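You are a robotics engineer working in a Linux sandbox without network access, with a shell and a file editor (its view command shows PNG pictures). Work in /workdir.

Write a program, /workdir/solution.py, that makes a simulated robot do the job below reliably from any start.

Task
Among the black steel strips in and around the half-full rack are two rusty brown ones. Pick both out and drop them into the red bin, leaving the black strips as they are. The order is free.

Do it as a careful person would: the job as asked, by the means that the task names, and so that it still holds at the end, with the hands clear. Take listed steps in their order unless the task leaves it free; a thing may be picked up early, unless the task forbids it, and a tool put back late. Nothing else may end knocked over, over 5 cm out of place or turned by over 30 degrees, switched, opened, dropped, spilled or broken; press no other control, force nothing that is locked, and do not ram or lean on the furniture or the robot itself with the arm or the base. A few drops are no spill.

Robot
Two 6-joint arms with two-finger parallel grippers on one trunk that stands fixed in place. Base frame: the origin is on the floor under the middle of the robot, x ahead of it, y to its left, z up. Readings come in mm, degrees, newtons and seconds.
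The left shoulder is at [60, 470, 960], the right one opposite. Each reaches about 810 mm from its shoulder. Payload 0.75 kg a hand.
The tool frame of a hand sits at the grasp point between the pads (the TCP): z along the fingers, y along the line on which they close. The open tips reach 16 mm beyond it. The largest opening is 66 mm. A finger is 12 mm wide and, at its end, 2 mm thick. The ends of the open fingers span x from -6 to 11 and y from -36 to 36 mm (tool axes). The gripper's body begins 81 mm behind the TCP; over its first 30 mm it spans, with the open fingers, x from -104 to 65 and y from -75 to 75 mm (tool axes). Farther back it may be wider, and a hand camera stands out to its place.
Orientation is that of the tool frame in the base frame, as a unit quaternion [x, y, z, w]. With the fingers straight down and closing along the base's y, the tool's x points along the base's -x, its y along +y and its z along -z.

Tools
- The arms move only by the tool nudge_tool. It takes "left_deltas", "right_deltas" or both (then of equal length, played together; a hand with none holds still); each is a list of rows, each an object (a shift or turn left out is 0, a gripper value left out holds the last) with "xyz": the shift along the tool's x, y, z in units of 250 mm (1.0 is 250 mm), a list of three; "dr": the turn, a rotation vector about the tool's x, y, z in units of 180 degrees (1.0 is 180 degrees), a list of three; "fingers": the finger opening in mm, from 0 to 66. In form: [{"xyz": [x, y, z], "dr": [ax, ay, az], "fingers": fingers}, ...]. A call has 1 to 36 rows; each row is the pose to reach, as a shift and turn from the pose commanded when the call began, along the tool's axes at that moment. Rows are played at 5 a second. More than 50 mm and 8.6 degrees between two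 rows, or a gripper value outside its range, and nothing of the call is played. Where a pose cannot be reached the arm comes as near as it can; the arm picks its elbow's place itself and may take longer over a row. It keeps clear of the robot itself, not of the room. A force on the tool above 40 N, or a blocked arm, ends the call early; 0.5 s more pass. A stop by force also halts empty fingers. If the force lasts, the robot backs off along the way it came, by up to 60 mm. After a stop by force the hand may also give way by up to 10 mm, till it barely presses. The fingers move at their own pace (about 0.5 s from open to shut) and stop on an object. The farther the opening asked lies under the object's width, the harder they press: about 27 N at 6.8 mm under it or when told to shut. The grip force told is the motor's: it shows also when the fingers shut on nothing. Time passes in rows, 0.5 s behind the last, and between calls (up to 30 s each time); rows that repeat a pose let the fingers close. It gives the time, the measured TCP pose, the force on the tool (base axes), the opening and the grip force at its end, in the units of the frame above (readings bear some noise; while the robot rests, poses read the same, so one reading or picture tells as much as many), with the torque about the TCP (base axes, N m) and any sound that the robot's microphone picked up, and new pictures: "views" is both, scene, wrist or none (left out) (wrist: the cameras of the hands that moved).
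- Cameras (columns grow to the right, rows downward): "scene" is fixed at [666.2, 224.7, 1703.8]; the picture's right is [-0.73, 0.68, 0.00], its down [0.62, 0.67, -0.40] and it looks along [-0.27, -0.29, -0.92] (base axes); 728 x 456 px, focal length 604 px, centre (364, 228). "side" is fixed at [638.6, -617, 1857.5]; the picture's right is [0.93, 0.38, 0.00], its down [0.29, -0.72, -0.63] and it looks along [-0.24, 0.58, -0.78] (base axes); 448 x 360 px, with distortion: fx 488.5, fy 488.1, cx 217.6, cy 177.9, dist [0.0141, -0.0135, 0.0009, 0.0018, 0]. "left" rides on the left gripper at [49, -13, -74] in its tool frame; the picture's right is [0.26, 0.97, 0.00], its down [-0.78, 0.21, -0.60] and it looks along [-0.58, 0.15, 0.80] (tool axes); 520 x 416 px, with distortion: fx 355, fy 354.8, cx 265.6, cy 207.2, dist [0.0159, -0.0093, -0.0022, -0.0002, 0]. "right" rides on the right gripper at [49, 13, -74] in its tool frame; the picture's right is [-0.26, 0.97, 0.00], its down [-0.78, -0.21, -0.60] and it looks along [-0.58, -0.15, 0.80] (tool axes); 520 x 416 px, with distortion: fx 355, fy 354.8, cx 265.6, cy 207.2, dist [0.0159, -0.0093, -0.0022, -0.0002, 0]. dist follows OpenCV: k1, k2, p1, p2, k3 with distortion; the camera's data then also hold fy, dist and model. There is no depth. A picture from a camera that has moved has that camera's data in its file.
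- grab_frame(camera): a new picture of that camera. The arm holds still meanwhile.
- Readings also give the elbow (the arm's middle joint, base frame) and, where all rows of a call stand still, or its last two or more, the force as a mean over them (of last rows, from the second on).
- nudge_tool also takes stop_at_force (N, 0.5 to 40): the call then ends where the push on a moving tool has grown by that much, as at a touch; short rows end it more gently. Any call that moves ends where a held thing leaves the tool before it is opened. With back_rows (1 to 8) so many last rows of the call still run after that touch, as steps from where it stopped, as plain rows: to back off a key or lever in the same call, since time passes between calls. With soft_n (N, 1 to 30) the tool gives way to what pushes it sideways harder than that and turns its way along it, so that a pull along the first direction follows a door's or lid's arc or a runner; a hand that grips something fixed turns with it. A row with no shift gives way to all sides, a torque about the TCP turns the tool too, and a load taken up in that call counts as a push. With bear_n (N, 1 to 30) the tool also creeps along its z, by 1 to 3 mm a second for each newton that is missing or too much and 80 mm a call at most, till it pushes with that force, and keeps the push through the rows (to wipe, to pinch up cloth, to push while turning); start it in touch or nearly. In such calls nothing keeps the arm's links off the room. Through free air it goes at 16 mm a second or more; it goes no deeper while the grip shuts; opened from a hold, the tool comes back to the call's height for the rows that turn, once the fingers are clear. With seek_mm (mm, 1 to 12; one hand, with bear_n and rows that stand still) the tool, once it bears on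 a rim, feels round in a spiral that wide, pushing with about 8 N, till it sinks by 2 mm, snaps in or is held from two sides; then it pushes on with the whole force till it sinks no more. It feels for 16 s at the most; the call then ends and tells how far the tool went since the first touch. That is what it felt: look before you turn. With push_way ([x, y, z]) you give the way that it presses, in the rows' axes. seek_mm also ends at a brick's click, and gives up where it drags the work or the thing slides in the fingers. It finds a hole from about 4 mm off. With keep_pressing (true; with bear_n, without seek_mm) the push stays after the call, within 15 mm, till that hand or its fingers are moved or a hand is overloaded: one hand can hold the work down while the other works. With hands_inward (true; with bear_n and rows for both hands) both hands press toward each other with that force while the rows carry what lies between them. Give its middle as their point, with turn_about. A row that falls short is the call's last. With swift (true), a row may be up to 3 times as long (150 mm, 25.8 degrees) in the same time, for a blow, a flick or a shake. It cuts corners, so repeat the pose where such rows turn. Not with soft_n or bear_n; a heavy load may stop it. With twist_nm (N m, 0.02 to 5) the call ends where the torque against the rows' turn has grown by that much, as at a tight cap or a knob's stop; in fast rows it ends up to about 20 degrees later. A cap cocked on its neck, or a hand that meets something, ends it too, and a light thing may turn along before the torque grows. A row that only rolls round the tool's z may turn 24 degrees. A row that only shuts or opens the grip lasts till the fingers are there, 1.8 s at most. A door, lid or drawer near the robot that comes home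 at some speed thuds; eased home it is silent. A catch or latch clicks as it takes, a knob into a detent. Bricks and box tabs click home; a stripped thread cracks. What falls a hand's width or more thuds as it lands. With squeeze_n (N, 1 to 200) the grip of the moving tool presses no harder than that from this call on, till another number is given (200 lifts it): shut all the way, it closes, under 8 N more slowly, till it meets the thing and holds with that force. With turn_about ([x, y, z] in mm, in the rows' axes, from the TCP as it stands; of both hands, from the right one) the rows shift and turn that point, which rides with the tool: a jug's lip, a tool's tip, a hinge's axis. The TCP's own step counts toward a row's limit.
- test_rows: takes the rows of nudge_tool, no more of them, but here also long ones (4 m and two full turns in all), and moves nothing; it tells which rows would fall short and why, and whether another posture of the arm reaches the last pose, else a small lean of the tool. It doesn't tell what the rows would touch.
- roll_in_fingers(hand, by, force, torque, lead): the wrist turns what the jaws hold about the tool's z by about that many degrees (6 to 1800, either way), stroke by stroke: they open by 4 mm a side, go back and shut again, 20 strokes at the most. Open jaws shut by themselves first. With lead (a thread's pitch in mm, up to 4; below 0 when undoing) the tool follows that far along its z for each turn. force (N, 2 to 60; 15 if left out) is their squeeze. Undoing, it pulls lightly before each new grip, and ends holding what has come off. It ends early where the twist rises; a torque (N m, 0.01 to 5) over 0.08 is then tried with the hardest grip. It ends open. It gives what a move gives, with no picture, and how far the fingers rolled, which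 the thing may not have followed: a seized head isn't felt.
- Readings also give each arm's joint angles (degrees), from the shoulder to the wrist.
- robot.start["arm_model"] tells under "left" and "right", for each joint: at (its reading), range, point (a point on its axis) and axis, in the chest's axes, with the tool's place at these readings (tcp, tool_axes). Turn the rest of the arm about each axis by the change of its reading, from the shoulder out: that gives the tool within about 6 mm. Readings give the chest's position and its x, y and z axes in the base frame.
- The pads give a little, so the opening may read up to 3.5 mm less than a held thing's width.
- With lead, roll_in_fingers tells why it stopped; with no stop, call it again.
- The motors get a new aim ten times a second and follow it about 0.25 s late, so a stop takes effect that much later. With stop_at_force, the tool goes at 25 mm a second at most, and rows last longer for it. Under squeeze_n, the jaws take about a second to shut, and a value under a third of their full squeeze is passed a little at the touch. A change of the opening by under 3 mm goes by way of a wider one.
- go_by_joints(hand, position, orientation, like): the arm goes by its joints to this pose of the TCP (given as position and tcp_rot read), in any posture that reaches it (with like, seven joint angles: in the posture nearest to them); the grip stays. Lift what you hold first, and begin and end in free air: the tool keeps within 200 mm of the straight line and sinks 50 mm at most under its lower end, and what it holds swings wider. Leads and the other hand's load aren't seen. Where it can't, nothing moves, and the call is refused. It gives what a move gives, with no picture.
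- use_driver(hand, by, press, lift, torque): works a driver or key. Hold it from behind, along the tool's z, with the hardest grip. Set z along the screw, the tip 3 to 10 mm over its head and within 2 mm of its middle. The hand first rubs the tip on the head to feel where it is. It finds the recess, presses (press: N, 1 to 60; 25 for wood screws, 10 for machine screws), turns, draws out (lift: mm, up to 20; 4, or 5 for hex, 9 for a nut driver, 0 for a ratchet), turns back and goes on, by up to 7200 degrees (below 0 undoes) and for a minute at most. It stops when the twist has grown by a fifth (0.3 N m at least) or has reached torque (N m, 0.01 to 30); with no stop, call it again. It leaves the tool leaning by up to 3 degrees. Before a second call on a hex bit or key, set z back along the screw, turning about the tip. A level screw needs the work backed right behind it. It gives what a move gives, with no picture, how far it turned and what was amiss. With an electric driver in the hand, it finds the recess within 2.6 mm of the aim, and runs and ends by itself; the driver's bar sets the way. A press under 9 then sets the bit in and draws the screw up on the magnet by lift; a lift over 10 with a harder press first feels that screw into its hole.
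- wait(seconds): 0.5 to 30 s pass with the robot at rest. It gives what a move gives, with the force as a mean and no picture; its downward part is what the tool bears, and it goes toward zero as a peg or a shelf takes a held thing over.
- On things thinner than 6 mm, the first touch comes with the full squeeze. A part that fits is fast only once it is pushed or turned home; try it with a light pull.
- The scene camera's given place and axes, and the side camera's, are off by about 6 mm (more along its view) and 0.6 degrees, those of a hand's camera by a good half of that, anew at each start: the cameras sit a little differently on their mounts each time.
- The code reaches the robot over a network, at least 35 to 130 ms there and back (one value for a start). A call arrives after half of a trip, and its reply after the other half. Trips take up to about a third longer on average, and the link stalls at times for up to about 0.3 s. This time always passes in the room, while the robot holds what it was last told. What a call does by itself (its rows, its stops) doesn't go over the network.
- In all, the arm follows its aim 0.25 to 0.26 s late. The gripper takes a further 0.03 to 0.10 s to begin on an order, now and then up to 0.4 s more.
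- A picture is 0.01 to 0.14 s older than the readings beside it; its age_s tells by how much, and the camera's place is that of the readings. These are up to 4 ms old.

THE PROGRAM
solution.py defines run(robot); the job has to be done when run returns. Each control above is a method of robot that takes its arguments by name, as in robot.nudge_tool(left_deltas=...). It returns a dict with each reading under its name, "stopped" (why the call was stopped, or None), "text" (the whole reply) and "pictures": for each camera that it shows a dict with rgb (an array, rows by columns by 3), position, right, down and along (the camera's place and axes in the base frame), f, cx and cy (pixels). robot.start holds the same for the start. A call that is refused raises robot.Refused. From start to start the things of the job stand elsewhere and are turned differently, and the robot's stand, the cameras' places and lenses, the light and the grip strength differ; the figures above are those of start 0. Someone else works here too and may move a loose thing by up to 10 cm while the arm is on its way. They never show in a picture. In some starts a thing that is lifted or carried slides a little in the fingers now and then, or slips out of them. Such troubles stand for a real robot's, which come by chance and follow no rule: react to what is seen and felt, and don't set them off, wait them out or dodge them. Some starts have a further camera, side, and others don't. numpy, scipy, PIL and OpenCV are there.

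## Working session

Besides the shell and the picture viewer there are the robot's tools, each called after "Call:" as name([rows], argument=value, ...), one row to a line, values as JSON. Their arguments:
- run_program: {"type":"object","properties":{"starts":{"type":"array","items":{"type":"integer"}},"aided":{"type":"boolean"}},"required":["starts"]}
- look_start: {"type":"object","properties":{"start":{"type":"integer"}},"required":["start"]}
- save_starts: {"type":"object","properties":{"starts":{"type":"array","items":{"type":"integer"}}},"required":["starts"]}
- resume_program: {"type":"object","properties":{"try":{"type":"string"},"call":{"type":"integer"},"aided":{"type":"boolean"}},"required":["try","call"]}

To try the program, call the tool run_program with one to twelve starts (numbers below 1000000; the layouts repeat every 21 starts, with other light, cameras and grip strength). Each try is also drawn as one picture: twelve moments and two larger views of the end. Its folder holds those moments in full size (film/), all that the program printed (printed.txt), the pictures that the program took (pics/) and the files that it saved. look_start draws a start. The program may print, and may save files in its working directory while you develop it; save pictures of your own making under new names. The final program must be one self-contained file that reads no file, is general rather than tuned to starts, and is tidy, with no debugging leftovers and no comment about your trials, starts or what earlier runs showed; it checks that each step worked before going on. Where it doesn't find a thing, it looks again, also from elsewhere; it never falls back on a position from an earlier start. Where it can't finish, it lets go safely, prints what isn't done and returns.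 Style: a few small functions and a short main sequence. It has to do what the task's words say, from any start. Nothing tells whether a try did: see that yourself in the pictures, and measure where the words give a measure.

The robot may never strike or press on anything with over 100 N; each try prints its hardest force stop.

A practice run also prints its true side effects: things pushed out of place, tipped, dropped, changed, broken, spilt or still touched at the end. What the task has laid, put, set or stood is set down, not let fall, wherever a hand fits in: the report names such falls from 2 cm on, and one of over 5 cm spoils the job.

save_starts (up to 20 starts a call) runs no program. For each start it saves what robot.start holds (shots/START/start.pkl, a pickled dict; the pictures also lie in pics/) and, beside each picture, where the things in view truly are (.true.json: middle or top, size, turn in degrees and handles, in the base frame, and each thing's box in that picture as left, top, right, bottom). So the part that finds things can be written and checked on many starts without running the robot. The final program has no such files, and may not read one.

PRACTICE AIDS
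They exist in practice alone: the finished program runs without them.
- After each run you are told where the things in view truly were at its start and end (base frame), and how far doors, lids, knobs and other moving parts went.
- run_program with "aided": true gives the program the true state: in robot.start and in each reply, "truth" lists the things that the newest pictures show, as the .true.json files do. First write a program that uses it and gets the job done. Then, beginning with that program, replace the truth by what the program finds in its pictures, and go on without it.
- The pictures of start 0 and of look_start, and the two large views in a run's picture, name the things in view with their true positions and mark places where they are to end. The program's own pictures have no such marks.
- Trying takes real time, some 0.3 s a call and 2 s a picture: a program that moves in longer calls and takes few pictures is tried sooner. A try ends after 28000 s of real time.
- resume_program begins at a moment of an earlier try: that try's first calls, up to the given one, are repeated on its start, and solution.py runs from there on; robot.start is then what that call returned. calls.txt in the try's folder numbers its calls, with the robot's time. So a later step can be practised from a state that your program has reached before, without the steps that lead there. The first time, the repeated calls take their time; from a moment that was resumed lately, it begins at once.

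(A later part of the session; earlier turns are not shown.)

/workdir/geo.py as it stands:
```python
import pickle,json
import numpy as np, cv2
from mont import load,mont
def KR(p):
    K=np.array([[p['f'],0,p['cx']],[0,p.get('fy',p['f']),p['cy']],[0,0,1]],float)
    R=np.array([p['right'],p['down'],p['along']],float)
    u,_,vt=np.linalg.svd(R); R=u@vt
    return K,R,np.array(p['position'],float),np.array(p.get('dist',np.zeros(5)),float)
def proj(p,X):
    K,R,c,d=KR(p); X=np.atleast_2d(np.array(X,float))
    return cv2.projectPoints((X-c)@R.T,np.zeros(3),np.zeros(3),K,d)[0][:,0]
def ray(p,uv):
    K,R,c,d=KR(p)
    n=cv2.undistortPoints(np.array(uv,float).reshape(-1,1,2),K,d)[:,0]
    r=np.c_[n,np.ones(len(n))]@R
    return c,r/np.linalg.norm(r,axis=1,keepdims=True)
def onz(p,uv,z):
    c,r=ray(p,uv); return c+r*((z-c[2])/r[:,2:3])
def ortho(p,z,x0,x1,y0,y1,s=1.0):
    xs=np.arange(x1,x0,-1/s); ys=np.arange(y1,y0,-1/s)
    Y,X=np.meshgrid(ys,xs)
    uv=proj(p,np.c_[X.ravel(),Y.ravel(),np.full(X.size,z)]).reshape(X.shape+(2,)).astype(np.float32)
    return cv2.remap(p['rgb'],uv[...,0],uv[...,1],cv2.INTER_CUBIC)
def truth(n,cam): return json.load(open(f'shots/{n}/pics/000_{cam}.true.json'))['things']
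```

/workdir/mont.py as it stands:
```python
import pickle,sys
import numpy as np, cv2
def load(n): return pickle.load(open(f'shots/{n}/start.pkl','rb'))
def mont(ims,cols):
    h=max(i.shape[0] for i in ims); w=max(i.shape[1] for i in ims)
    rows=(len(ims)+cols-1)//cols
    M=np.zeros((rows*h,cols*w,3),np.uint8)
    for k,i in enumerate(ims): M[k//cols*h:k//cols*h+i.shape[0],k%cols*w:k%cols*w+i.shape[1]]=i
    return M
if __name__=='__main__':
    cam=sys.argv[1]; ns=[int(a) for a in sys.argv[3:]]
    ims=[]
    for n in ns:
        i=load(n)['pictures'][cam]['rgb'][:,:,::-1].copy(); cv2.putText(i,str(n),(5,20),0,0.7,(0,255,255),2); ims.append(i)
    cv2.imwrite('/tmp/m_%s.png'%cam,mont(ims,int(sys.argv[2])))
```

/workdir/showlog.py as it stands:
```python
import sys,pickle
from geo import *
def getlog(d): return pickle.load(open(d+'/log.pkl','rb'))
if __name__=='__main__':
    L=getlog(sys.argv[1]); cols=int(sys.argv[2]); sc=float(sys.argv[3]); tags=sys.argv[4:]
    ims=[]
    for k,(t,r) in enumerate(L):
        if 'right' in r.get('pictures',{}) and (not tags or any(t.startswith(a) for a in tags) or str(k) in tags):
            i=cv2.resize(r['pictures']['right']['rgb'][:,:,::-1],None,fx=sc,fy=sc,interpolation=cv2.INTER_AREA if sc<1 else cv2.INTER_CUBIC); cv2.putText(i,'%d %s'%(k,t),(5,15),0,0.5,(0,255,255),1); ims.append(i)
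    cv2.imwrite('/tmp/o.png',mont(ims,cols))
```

```bash
cd /workdir; head -c 3300 runs/004_start0/printed.txt | cut -c1-210; python3 showlog.py runs/004_start0 5 0.75 3 6 7 8 9 10 11 13 14 15 16 17 18 32 33
```

```text
left t 2.2 err [ 1.2 -3.6 -1.5] [-0.1 -0.1  0. ] F [4.8, -10.5, 5.5] w 65.9 q [60.3, -24.0, 0.0, 100.7, 0.1, 103.1, 59.9] None
open t 6.6 err [-0.3  1.9 -7.1] [-0.3  1.2  0.6] F [12.7, 10.3, 1.8] w 65.9 q [40.0, 7.1, 0.0, 96.2, 6.5, 58.7, 162.7] None
shut t 8.6 err [ 0.8  1.  -8.3] [-0.3  1.   0.1] F [12.3, 9.6, 2.6] w 0.0 q [39.9, 6.9, 0.0, 96.6, 6.2, 58.0, 163.3] None
S110 t 10.2 err [-0.8 -3.7  3.5] [-0.1  0.3 -0.2] F [-9.1, -12.9, -0.6] w 20.0 q [52.3, 21.0, 0.0, 85.9, 6.0, 54.0, 163.3] None
   n 74 rms 0.28 E [-0.4 -0.6 -0.1] dz 2.4 tip-tcp [  -2.5   12.6 -115.9] tip [359.7 -39.1 827.6]
S55 t 11.9 err [2.7 0.5 8.6] [ 0.6 -0.3 -0.2] F [2.5, 1.9, 5.7] w 20.0 q [53.2, 26.9, 0.0, 88.1, 7.3, 44.8, 162.5] None
   n 61 rms 0.40 E [-0.2 -0.4  0.2] dz 2.5 tip-tcp [ -3.9  -4.2 -60.2] tip [359.3 -39.1 827.5]
S28 t 13.4 err [2.7 1.5 8.6] [ 0.7 -0.3  0. ] F [3.3, 1.9, 6.3] w 20.0 q [53.4, 29.2, 0.0, 90.7, 7.5, 40.8, 162.3] None
   n 46 rms 0.50 E [-0.2  0.1 -0.1] dz 1.7 tip-tcp [ -0.9  -1.5 -27.3] tip [358.5 -39.7 828.3]
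S8 t 14.9 err [2.8 2.3 8.5] [ 0.6 -0.4 -0. ] F [2.1, 2.1, 5.1] w 20.0 q [53.5, 30.9, 0.0, 92.0, 7.7, 37.7, 161.9] None
   n 34 rms 0.56 E [-0.4  0.4  0.5] dz 1.4 tip-tcp [-0.5 -1.1 -7.6] tip [358.1 -40.  828.6]
S-8 t 16.2 err [ 3.1  3.9 11.4] [ 1.  -0.5 -0.2] F [3.7, 3.7, 8.4] w 20.0 q [53.5, 32.2, 0.0, 92.7, 8.3, 35.3, 161.5] None
   n 29 rms 0.64 E [-0.6  0.2  0.8] dz 1.3 tip-tcp [-0.6 -1.7  5.2] tip [357.8 -40.1 828.7]
grip t 18.1 err [ 5.8  2.7 10.3] [ 1.1 -0.9 -0.4] F [5.7, 2.4, 5.7] w 0.0 q [53.3, 32.3, 0.0, 92.8, 8.2, 34.9, 161.5] None
lift t 19.3 err [ 4.3  0.4 -6.7] [ 0.3 -0.3 -0.3] F [7.5, 5.6, -8.7] w 0.0 q [53.3, 32.3, 0.0, 92.5, 7.8, 36.2, 161.8] None
   moved [-1.5 -2.3  0. ] 21.4
lift t 20.4 err [ -1.3  -3.9 -22.5] [-1.4  1.1 -0.3] F [6.3, 6.2, -17.3] w 0.0 q [53.5, 32.0, 0.0, 92.3, 7.5, 38.9, 162.4] None
   moved [-7.1 -6.6  1.2] 21.9
lift t 21.6 err [ -2.7  -5.1 -24.8] [-2.1  1.6 -0.2] F [2.8, 1.2, -14.2] w 0.0 q [53.5, 30.5, 0.0, 91.5, 7.0, 41.9, 163.0] None
   moved [-8.5 -7.8 15.9] 21.7
lift t 22.8 err [ -2.2  -3.5 -17.6] [-1.5  1.2 -0.3] F [0.3, -1.0, -9.1] w 0.0 q [53.5, 28.1, 0.0, 90.4, 6.8, 44.8, 163.4] None
   moved [-8.  -6.2 40.1] 21.5
up t 24.4 err [ -1.8   0.6 -16.9] [-1.4  1.2  0.4] F [-0.9, 0.1, -8.2] w 0.0 q [51.3, 18.9, 0.0, 86.8, 5.7, 56.8, 163.6] None
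bin t 27.6 err [-2.4  0.7  1.4] [-0.2  0.3  0. ] F [-23.7, -17.8, -1.5] w 0.0 q [41.0, 52.2, 0.0, 39.7, 21.4, 36.3, 153.5] None
low t 29.0 err [-0.4  2.9  7.2] [0.2 0.1 0.2] F [0.4, 0.4, 5.8] w 0.0 q [40.9, 55.8, 0.0, 45.4, 28.4, 27.6, 145.5] None
drop t 31.3 err [-0.5  2.9  5.3] [0.2 0.4 0.2] F [-3.9, -3.1, -0.6] w 30.0 q [40.9, 55.9, 0.0, 45.4, 28.6, 27.6, 145.5] None
out t 32.5 err [ -1.2   1.7 -31.9] [-1.1  2.2  0.3] F [-0.9, 0.5, -7.4] w 65.9 q [40.8, 55.2, 0.0, 39.4, 22.8, 35.8, 152.5] None
S110 t 34.6 err [ 1.2 -0.6  3.9] [ 0.3 -0.2 -0. ] F [-14.8, -25.0, -5.5] w 20.4 q [59.9, 47.2, 0.0, 40.8, 4.9, 72.2, 165.6] None
   n 79 rms 0.31 E [-0.5 -0.8  0.1] dz -1.0 tip-tcp [ -11.6    1.5 -112.9] tip [349.6  82.9 831. ]
S55 t 36.1 err [ 2.5 -0.1  5.4] [ 0.1 -0.5  0. ] F [3.5, 5.9, 5.2] w 20.4 q [60.7, 47.5, 0.0, 51.0, 5.6, 62.0, 165.6] None
   n 66 rms 0.41 E [-0.4 -0.5 -0. ] dz 1.6 tip-tcp [ -1.6  -1.6 -59.1] tip [349.3  81.8 828.4]
S28 t 37.6 err [
```

View /tmp/o.png

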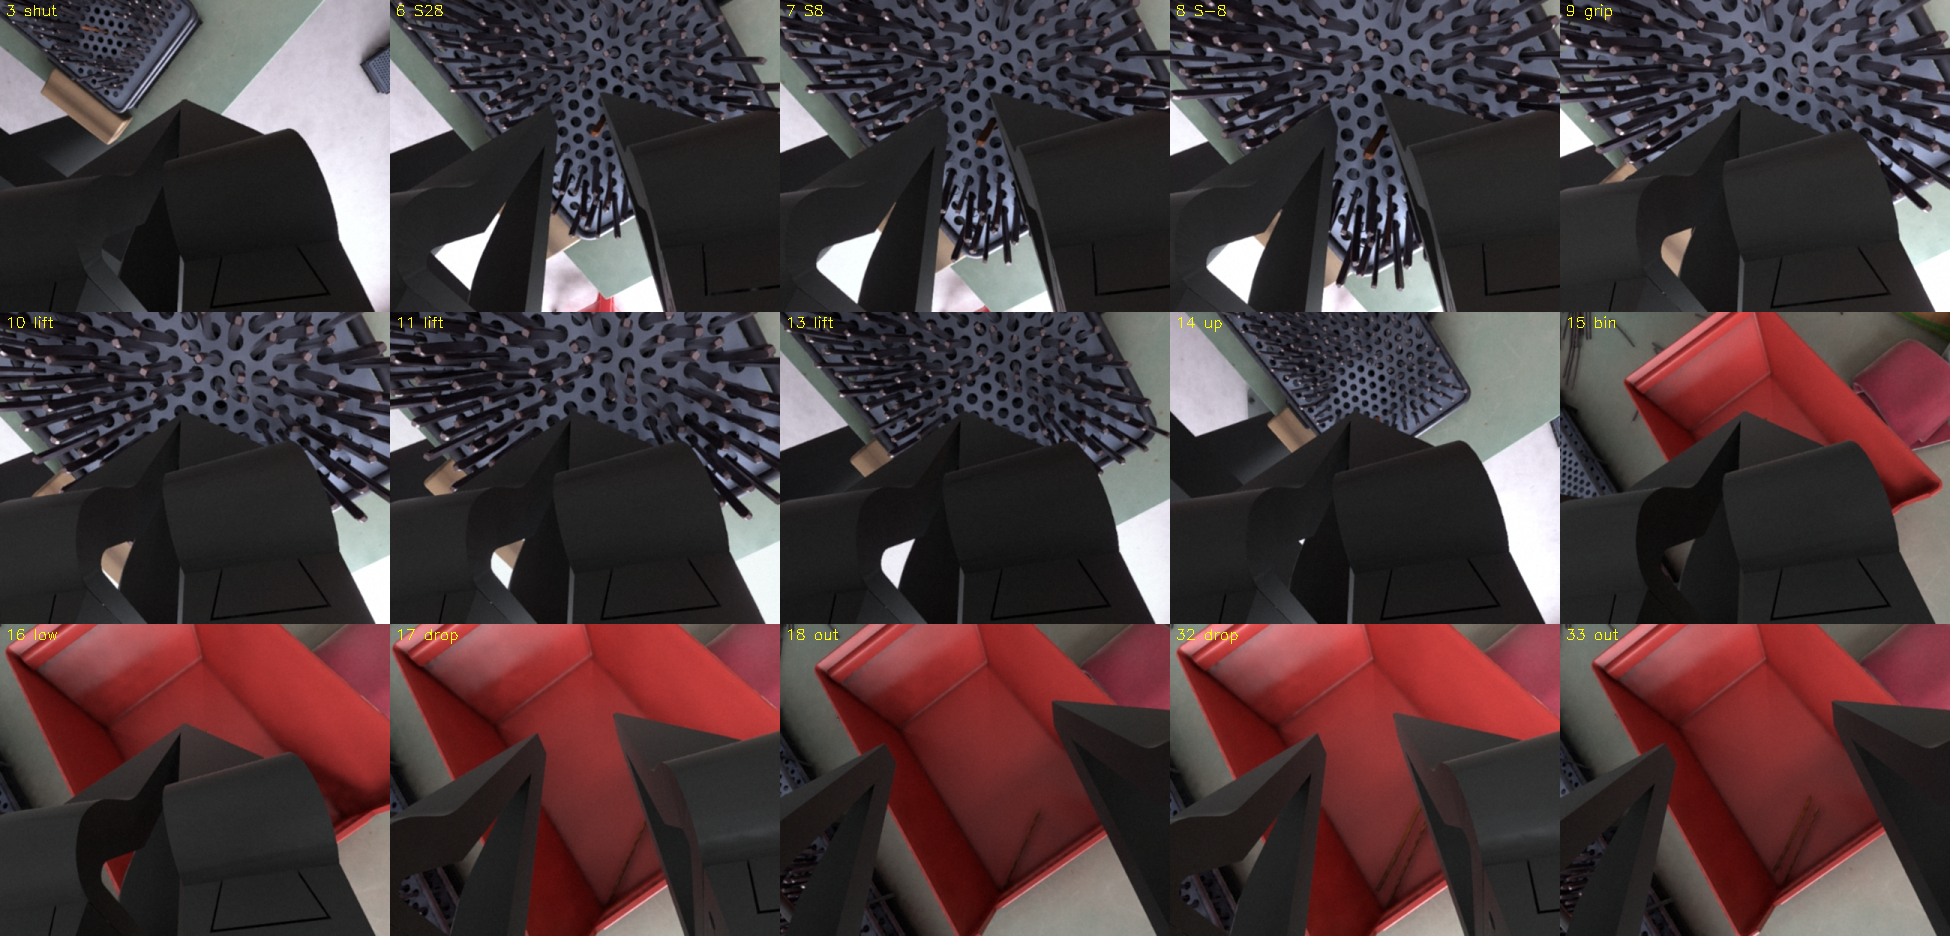

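```bash
cd /workdir; cat > kin.py <<'E'
import numpy as np
from scipy.spatial.transform import Rotation as Rot
from scipy.optimize import least_squares
def fk(m,q):
    R=Rot.identity(); t=np.zeros(3)
    for k in range(7):
        a=np.array(m['axis'][k],float)
        if not a.any(): continue
        r=Rot.from_rotvec(a/np.linalg.norm(a)*np.radians(q[k]-m['at'][k])); p=np.array(m['point'][k])
        t=t+R.apply(p-r.apply(p)); R=R*r
    return R.apply(m['tcp'])+t+[0,0,960],R*Rot.from_matrix(np.array(m['tool_axes']).T)
def ik(m,p,r,q0):
    idx=[0,1,3,4,5,6]
    def f(x):
        q=np.array(q0,float); q[idx]=x; a,b=fk(m,q); return np.r_[a-p,200*(b*r.inv()).as_rotvec()]
    q=np.array(q0,float); q[idx]=least_squares(f,q[idx]).x; return q
E
python3 -c "
from kin import *
from showlog import *
np.set_printoptions(precision=1,suppress=True,linewidth=150)
L=getlog('runs/004_start0'); m=L[0][1]['arm_model']['right']; qp=None
for t,r in L[2:]:
    q=np.array(r['right_joint angles']); p=np.array(r['right_position']); R=Rot.from_quat(r['right_tcp_rot'])
    qm=ik(m,p,R,q); qc=ik(m,r['cmd'][0],Rot.from_quat(r['cmd'][1]),q)
    print('%-5s'%t,'fkerr %.1f'%np.linalg.norm(fk(m,q)[0]-p),'cmd-meas',(qc-qm)[[0,1,3,4,5,6]],'moved',(q-qp)[[0,1,3,4,5,6]] if qp is not None else '')
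    qp=q
seen={}
for t,r in L:
    for x in r.get('truth',[]):
        if x['name']=='racked strip': seen.setdefault(tuple(x['centre'][:2]),set()).add((x['yaw'],x['tilt']))
print(len(seen),[ (k,v) for k,v in seen.items() if len(v)>1])
ks=np.array(list(seen)); d=np.linalg.norm(ks[:,None]-ks[None],axis=2)+99*np.eye(len(ks)); print('close pairs',[(ks[i],ks[j]) for i,j in np.argwhere(d<3) if i<j])
for S in ((360,82),(363,-48)):
    e=ks-S; o=np.argsort(np.linalg.norm(e,axis=1))[:14]; print([(int(np.hypot(*e[i])),int(np.degrees(np.arctan2(e[i,1],e[i,0])))) for i in o])
for t,r in L[8:18]: print(t,[(x['centre'],x['yaw'],x['tilt']) for x in r.get('truth',[]) if x['name']=='rusty strip'],r['right_position'])
print(L[17][1]['text'][-300:])
"; python3 showlog.py runs/004_start11 3 1
```

```text
open  fkerr 0.7 cmd-meas [ 0.1 -1.1  0.3 -0.8 -0.4  0.9] moved 
shut  fkerr 0.4 cmd-meas [ 0.2 -1.1  0.  -0.6  0.1  0.4] moved [-0.1 -0.2  0.4 -0.3 -0.7  0.6]
S110  fkerr 0.2 cmd-meas [ 0.2  0.7 -0.3 -0.1 -0.6 -0. ] moved [ 12.4  14.1 -10.7  -0.2  -4.    0. ]
S55   fkerr 0.5 cmd-meas [ 0.2  0.7  0.5 -0.1 -0.6 -0. ] moved [ 0.9  5.9  2.2  1.3 -9.2 -0.8]
S28   fkerr 0.3 cmd-meas [ 0.2  0.7  0.5 -0.3 -0.5  0.3] moved [ 0.2  2.3  2.6  0.2 -4.  -0.2]
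S8    fkerr 0.2 cmd-meas [ 0.1  0.6  0.6 -0.  -0.6  0.1] moved [ 0.1  1.7  1.3  0.2 -3.1 -0.4]
S-8   fkerr 0.3 cmd-meas [ 0.1  0.9  0.7 -0.1 -0.4 -0.1] moved [ 0.   1.3  0.7  0.6 -2.4 -0.4]
grip  fkerr 0.5 cmd-meas [ 0.3  0.8  0.5  0.1  0.1 -0.1] moved [-0.2  0.1  0.1 -0.1 -0.4  0. ]
lift  fkerr 0.4 cmd-meas [ 0.3 -1.   0.2 -0.2  1.2  0.2] moved [ 0.   0.  -0.3 -0.4  1.3  0.3]
lift  fkerr 0.6 cmd-meas [ 0.1 -2.4 -0.3 -0.1  0.9  0. ] moved [ 0.2 -0.3 -0.2 -0.3  2.7  0.6]
lift  fkerr 0.2 cmd-meas [ 0.1 -2.6 -0.3 -0.1  0.3  0. ] moved [ 0.  -1.5 -0.8 -0.5  3.   0.6]
lift  fkerr 0.4 cmd-meas [ 0.  -1.7 -0.4  0.   0.2 -0.3] moved [ 0.  -2.4 -1.1 -0.2  2.9  0.4]
up    fkerr 0.4 cmd-meas [-0.2 -1.8 -0.3 -0.2  0.2  0.4] moved [-2.2 -9.2 -3.6 -1.1 12.   0.2]
bin   fkerr 0.6 cmd-meas [-0.2  0.3 -0.2  0.5 -0.4 -0.6] moved [-10.3  33.3 -47.1  15.7 -20.5 -10.1]
low   fkerr 0.6 cmd-meas [-0.1 -0.1  1.5  0.9 -1.2 -1.3] moved [-0.1  3.6  5.7  7.  -8.7 -8. ]
drop  fkerr 0.3 cmd-meas [-0.1 -0.3  1.6  0.8 -1.4 -1.3] moved [0.  0.1 0.  0.2 0.  0. ]
out   fkerr 0.4 cmd-meas [-0.  -2.7  0.1 -1.1  0.1  0.6] moved [-0.1 -0.7 -6.  -5.8  8.2  7. ]
S110  fkerr 0.7 cmd-meas [ 0.1  0.4 -0.  -0.  -0.   0.1] moved [ 19.1  -8.    1.4 -17.9  36.4  13.1]
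S55   fkerr 0.6 cmd-meas [ 0.1  0.2  0.5  0.3 -0.4  0.1] moved [  0.8   0.3  10.2   0.7 -10.2   0. ]
S28   fkerr 0.5 cmd-meas [ 0.   0.5  0.6  0.5 -0.5 -0.3] moved [ 0.1  0.9  3.8  0.2 -5.  -0.3]
S8    fkerr 0.5 cmd-meas [ 0.   0.3  0.8  0.3 -0.6 -0.3] moved [ 0.   1.5  1.6  0.3 -3.1 -0.5]
S-8   fkerr 0.7 cmd-meas [-0.   0.5  0.7  0.4 -0.4 -0.3] moved [ 0.   0.9  1.   0.2 -2.  -0.3]
grip  fkerr 0.4 cmd-meas [ 0.1  0.4  0.8  0.2 -0.2 -0.2] moved [-0.1  0.   0.1  0.3 -0.4 -0.2]
lift  fkerr 0.6 cmd-meas [ 0.2 -0.9  0.  -0.1  1.3  0.3] moved [ 0.   0.  -0.2  0.   0.7  0. ]
lift  fkerr 0.7 cmd-meas [ 0.2 -2.1  0.1  0.   0.9  0.2] moved [-0.1  0.  -0.9 -0.2  2.6  0.2]
lift  fkerr 0.3 cmd-meas [ 0.2 -3.  -0.1 -0.1  0.9  0.2] moved [ 0.  -0.2 -1.1 -0.1  2.4  0.4]
lift  fkerr 0.6 cmd-meas [ 0.2 -3.7 -0.5 -0.1  1.   0.3] moved [ 0.  -0.2 -1.2 -0.1  2.3  0.2]
up    fkerr 0.2 cmd-meas [-0.1 -1.9 -0.7 -0.3  0.3  0.3] moved [-1.4 -6.7 -7.9 -1.2 13.4  0.5]
bin   fkerr 0.3 cmd-meas [-0.1  0.4 -0.6  0.2 -0.3 -0.2] moved [-18.3   8.5  -6.2  16.7 -36.6 -12.5]
low   fkerr 0.7 cmd-meas [-0.1  0.3  0.7  0.3 -0.6 -0.3] moved [ 0.   3.2  6.2  7.5 -9.4 -8.6]
drop  fkerr 0.9 cmd-meas [-0.1  0.2  0.8  0.  -0.5 -0.3] moved [ 0.   0.   0.   0.5 -0.1 -0.3]
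out   fkerr 0.6 cmd-meas [-0.  -2.5 -0.2 -0.7 -0.2  0.5] moved [-0.1 -0.4 -6.4 -7.3  9.2  8.5]
208 [((388.0, -58.0), {(-107.0, 90), (-109.0, 90)}), ((384.0, -32.0), {(-75.0, 90), (-76.0, 90)}), ((348.0, -22.0), {(-173.0, 90), (-178.0, 90), (-171.0, 90)}), ((373.0, -14.0), {(-156.0, 90), (-155.0, 90)}), ((343.0, -30.0), {(159.0, 93), (158.0, 93)}), ((349.0, -27.0), {(-45.0, 90), (5.0, 90)}), ((360.0, -27.0), {(-10.0, 90), (-6.0, 90)}), ((379.0, -45.0), {(2.0, 90), (-33.0, 90)}), ((334.0, -69.0), {(-28.0, 90), (-9.0, 90)}), ((384.0, -53.0), {(-8.0, 90), (-5.0, 90)}), ((372.0, 93.0), {(77.0, 90), (78.0, 90), (41.0, 90)}), ((348.0, 102.0), {(-13.0, 90), (28.0, 90), (-15.0, 90)}), ((332.0, 95.0), {(-4.0, 90), (149.0, 90)}), ((327.0, 86.0), {(-175.0, 90), (-174.0, 90)}), ((327.0, 68.0), {(-126.0, 90), (-125.0, 90)}), ((322.0, 77.0), {(-178.0, 90), (-179.0, 90)}), ((353.0, 112.0), {(120.0, 90), (122.0, 90)}), ((334.0, 94.0), {(-43.0, 90), (-110.0, 90)}), ((367.0, 102.0), {(-28.0, 90), (-32.0, 90)}), ((377.0, 66.0), {(71.0, 90), (70.0, 90)}), ((323.0, 95.0), {(-120.0, 90), (-125.0, 90)}), ((369.0, 89.0), {(82.0, 90), (68.0, 90)}), ((335.0, 98.0), {(72.0, 90), (73.0, 90)})]
close pairs [(array([344., -67.]), array([343., -65.])), (array([388., -58.]), array([386., -59.])), (array([389., -41.]), array([388., -39.])), (array([334., -48.]), array([333., -49.])), (array([334., -48.]), array([333., -50.])), (array([384., -32.]), array([382., -33.])), (array([344., -30.]), array([343., -30.])), (array([369., -23.]), array([368., -22.])), (array([360., -23.]), array([358., -22.])), (array([378., -23.]), array([376., -24.])), (array([348., -22.]), array([346., -23.])), (array([363., -13.]), array([361., -14.])), (array([373., -14.]), array([371., -15.])), (array([355., -14.]), array([353.,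 -13.])), (array([339., -23.]), array([338., -21.])), (array([333., -32.]), array([335., -34.])), (array([343., -30.]), array([341., -31.])), (array([333., -49.]), array([333., -50.])), (array([333., -49.]), array([331., -51.])), (array([358., -22.]), array([356., -23.])), (array([368., -22.]), array([366., -23.])), (array([388., -39.]), array([386., -40.])), (array([343., -65.]), array([341., -65.])), (array([333., -50.]), array([331., -51.])), (array([350., -27.]), array([349., -27.])), (array([361., -26.]), array([360., -27.])), (array([376., -37.]), array([376., -38.])), (array([335., -34.]), array([334., -35.])), (array([380., -44.]), array([379., -45.])), (array([370., -27.]), array([369., -28.])), (array([340., -27.]), array([339., -27.])), (array([335., -69.]), array([334., -69.])), (array([380., -63.]), array([379., -64.])), (array([385., -53.]), array([384., -53.])), (array([325., -54.]), array([324., -54.])), (array([365., -19.]), array([364., -20.])), (array([356., -17.]), array([355., -18.])), (array([411.,  41.]), array([413.,  42.])), (array([412.,  58.]), array([413.,  59.])), (array([378.,  66.]), array([377.,  66.])), (array([383.,  75.]), array([382.,  75.])), (array([358., 102.]), array([357., 102.])), (array([368., 102.]), array([367., 102.])), (array([332.,  95.]), array([334.,  94.])), (array([327.,  68.]), array([329.,  67.])), (array([327.,  68.]), array([328.,  67.])), (array([322.,  77.]), array([320.,  75.])), (array([323.,  96.]), array([323.,  95.])), (array([329.,  67.]), array([328.,  67.])), (array([329.,  67.]), array([327.,  65.])), (array([323.,  95.]), array([321.,  93.])), (array([328.,  67.]), array([327.,  65.])), (array([332.,  91.]), array([331.,  90.])), (array([332.,  91.]), array([331.,  89.])), (array([346.,  99.]), array([345.,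  98.])), (array([346.,  99.]), array([344.,  97.])), (array([327.,  65.]), array([326.,  64.])), (array([327.,  65.]), array([325.,  63.])), (array([356.,  99.]), array([355.,  98.])), (array([356.,  99.]), array([354.,  97.])), (array([325.,  83.]), array([324.,  82.])), (array([325.,  83.]), array([324.,  81.])), (array([370.,  90.]), array([369.,  89.])), (array([336.,  99.]), array([335.,  98.])), (array([375.,  63.]), array([375.,  62.])), (array([375.,  63.]), array([374.,  62.])), (array([320.,  75.]), array([319.,  73.])), (array([320.,  75.]), array([318.,  73.])), (array([365.,  99.]), array([364.,  98.])), (array([380.,  72.]), array([380.,  71.])), (array([380.,  72.]), array([379.,  70.])), (array([321.,  93.]), array([320.,  92.])), (array([316.,  65.]), array([315.,  64.])), (array([331.,  90.]), array([331.,  89.])), (array([326.,  64.]), array([325.,  63.])), (array([345.,  98.]), array([344.,  97.])), (array([324.,  82.]), array([324.,  81.])), (array([355.,  98.]), array([354.,  97.])), (array([369.,  89.]), array([368.,  87.])), (array([375.,  62.]), array([374.,  62.])), (array([375.,  62.]), array([373.,  60.])), (array([319.,  73.]), array([318.,  73.])), (array([380.,  71.]), array([379.,  70.])), (array([380.,  71.]), array([379.,  69.])), (array([374.,  62.]), array([373.,  60.])), (array([379.,  70.]), array([379.,  69.]))]
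[(9, 32), (11, 37), (12, 38), (16, 111), (16, 42), (16, 75), (16, 107), (17, 103), (17, 73), (20, 95), (20, 98), (21, 70), (21, 68), (21, 136)]
[(16, 10), (16, 37), (17, 40), (17, 13), (20, 73), (21, 98), (21, -13), (22, 95), (22, 71), (22, -12), (22, -45), (22, -41), (24, 38), (24, 19)]
S-8 [([360.0, 82.0, 788.0], 67.0, 90), ([363.0, -48.0, 788.0], 127.0, 90)] [358.4, -38.4, 823.5]
grip [([359.0, 81.0, 788.0], 72.0, 90), ([362.0, -49.0, 788.0], -148.0, 85)] [361.1, -39.6, 822.4]
lift [([358.0, 80.0, 788.0], 76.0, 90), ([360.0, -50.0, 789.0], -135.0, 86)] [359.6, -41.9, 822.4]
lift [([353.0, 76.0, 788.0], 76.0, 90), ([354.0, -54.0, 790.0], -128.0, 87)] [354.0, -46.2, 823.6]
lift [([353.0, 76.0, 788.0], 74.0, 90), ([353.0, -56.0, 805.0], -128.0, 87)] [352.6, -47.4, 838.3]
lift [([353.0, 76.0, 788.0], 75.0, 90), ([353.0, -55.0, 829.0], -133.0, 88)] [353.1, -45.8, 862.5]
up [([353.0, 76.0, 788.0], 75.0, 90), ([360.0, -76.0, 920.0], -132.0, 88)] [361.2, -67.4, 953.1]
bin [([353.0, 76.0, 788.0], 75.0, 90), ([592.0, 51.0, 938.0], -125.0, 87)] [583.6, 41.7, 971.4]
low [([353.0, 76.0, 788.0], 75.0, 90), ([594.0, 54.0, 874.0], -125.0, 88)] [585.6, 43.9, 907.2]
drop [([353.0, 76.0, 788.0], 75.0, 90), ([568.0, 17.0, 746.0], -159.0, 90)] [585.5, 43.9, 905.3]

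right_finger_force: 0.0
right_joint angles: [40.9, 55.9, 0.0, 45.4, 28.6, 27.6, 145.5]
right_elbow: [273.1, -284.9, 1078.9]
right joints allow a turn about the tool's z of: [30.0, -320.0]
chest position: [-0.0, -0.1, 960.0]
chest axes: [[1.0, 0.0, 0.0], [0.0, 1.0, 0.0], [0.0, 0.0, 1.0]]
heard: thud
```

View /tmp/o.png

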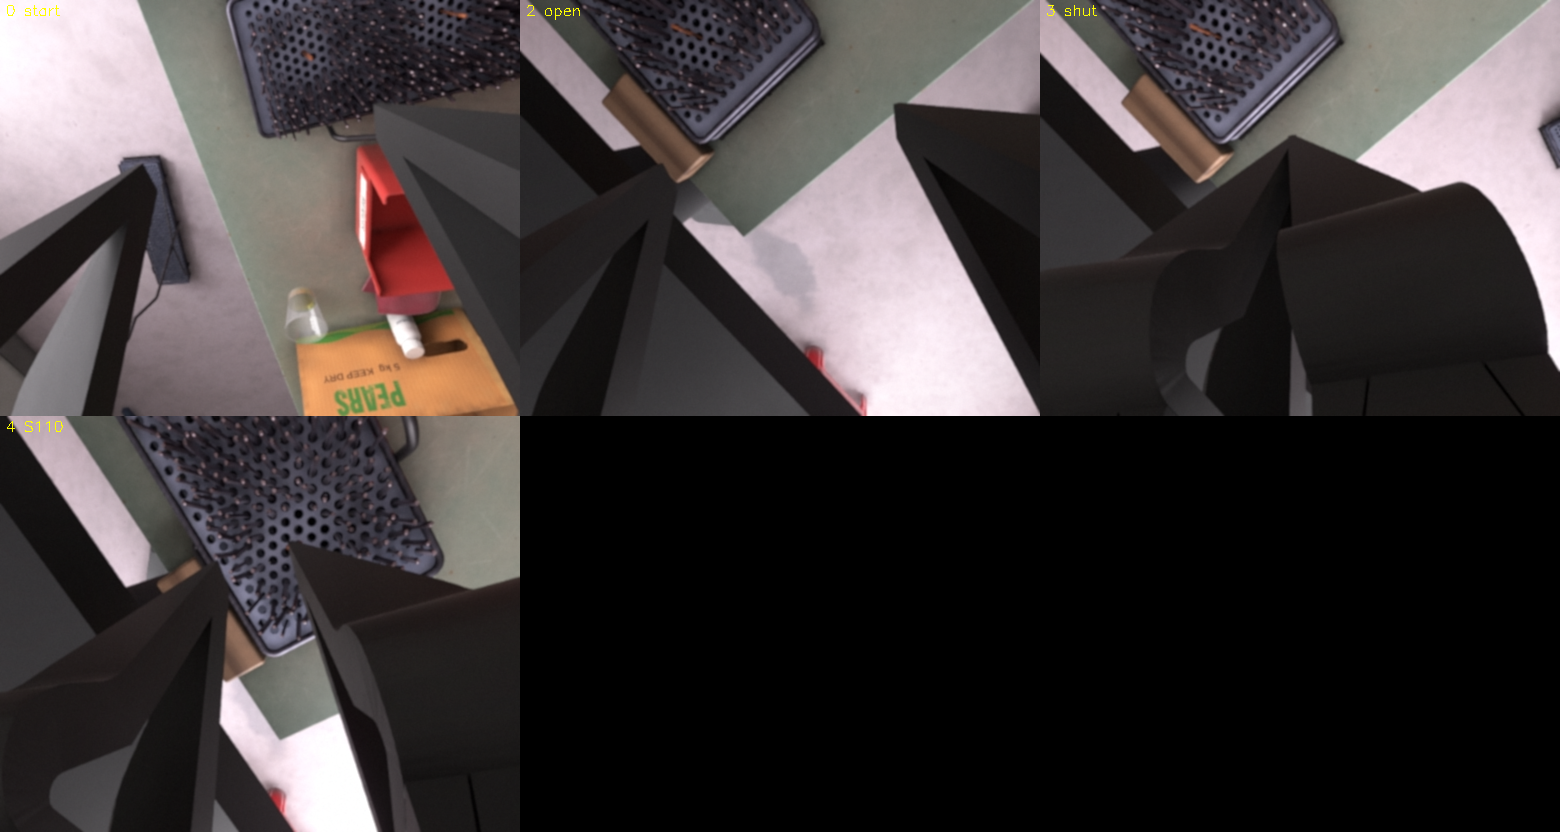

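```bash
cd /workdir; python3 -c "
from geo import *
ims=[]
for n in (0,2,4,5,8,9,14,16,21,61):
    s=load(n); T=truth(n,'scene')+truth(n,'right')
    B=min([t['centre'] for t in T if t['name']=='rusty strip'],key=lambda c:c[1])
    o=ortho(s['pictures']['scene'],790,B[0]-110,B[0]+130,B[1]-130,B[1]+620,1.2)[:,:,::-1].copy()
    for y in range(-100,620,50): cv2.putText(o,str(y),(int((620-y)*1.2)-8,12),0,.35,(0,255,255)); cv2.line(o,(int((620-y)*1.2),14),(int((620-y)*1.2),30),(0,255,255))
    for x in range(-100,130,50): cv2.putText(o,str(x),(0,int((130-x)*1.2)+3),0,.35,(0,255,255))
    ims.append(o)
cv2.imwrite('/tmp/o.png',mont(ims,2))
for n in (0,2,5,6,9,14,16):
    s=load(n); p=s['pictures']['scene']; T=truth(n,'scene')+truth(n,'right')
    B=np.array(min([t['centre'] for t in T if t['name']=='rusty strip'],key=lambda c:c[1])); b=np.array([t['centre'] for t in T if t['name']=='reject bin'][0])
    def col(X,r=6):
        u,v=proj(p,X)[0].astype(int); return p['rgb'][max(v-r,0):v+r,max(u-r,0):u+r].reshape(-1,3).mean(0).round().tolist() if 0<=v<456 and 0<=u<728 else None
    print(n,'empty',col(B+[0,400,0]),'full',col(B+[0,60,20]),'table',col(B+[130,350,-48]),'plat',col([100,0,890]),'bin',col(b-[0,0,55]),'cloth',col([B[0]+385,B[1]+85,760]))
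"
```

```text
0 empty [82.0, 83.0, 99.0] full [29.0, 25.0, 31.0] table [87.0, 81.0, 76.0] plat [63.0, 63.0, 66.0] bin [121.0, 48.0, 48.0] cloth [113.0, 37.0, 50.0]
2 empty [87.0, 87.0, 104.0] full [64.0, 60.0, 71.0] table [80.0, 73.0, 69.0] plat [59.0, 58.0, 62.0] bin [118.0, 41.0, 41.0] cloth [122.0, 41.0, 54.0]
5 empty [53.0, 53.0, 63.0] full [40.0, 39.0, 47.0] table [80.0, 75.0, 71.0] plat [49.0, 50.0, 53.0] bin [85.0, 37.0, 37.0] cloth None
6 empty [73.0, 71.0, 84.0] full [30.0, 25.0, 30.0] table [80.0, 72.0, 66.0] plat [35.0, 33.0, 33.0] bin [77.0, 32.0, 31.0] cloth [116.0, 36.0, 48.0]
9 empty [72.0, 72.0, 84.0] full [43.0, 40.0, 46.0] table [59.0, 56.0, 51.0] plat [49.0, 48.0, 49.0] bin [105.0, 33.0, 31.0] cloth [120.0, 42.0, 53.0]
14 empty [62.0, 66.0, 81.0] full [27.0, 25.0, 32.0] table [64.0, 61.0, 58.0] plat [44.0, 45.0, 49.0] bin [68.0, 32.0, 33.0] cloth [91.0, 29.0, 42.0]
16 empty [90.0, 88.0, 105.0] full [58.0, 53.0, 63.0] table [99.0, 89.0, 83.0] plat [69.0, 66.0, 70.0] bin [127.0, 42.0, 42.0] cloth [109.0, 33.0, 44.0]
```

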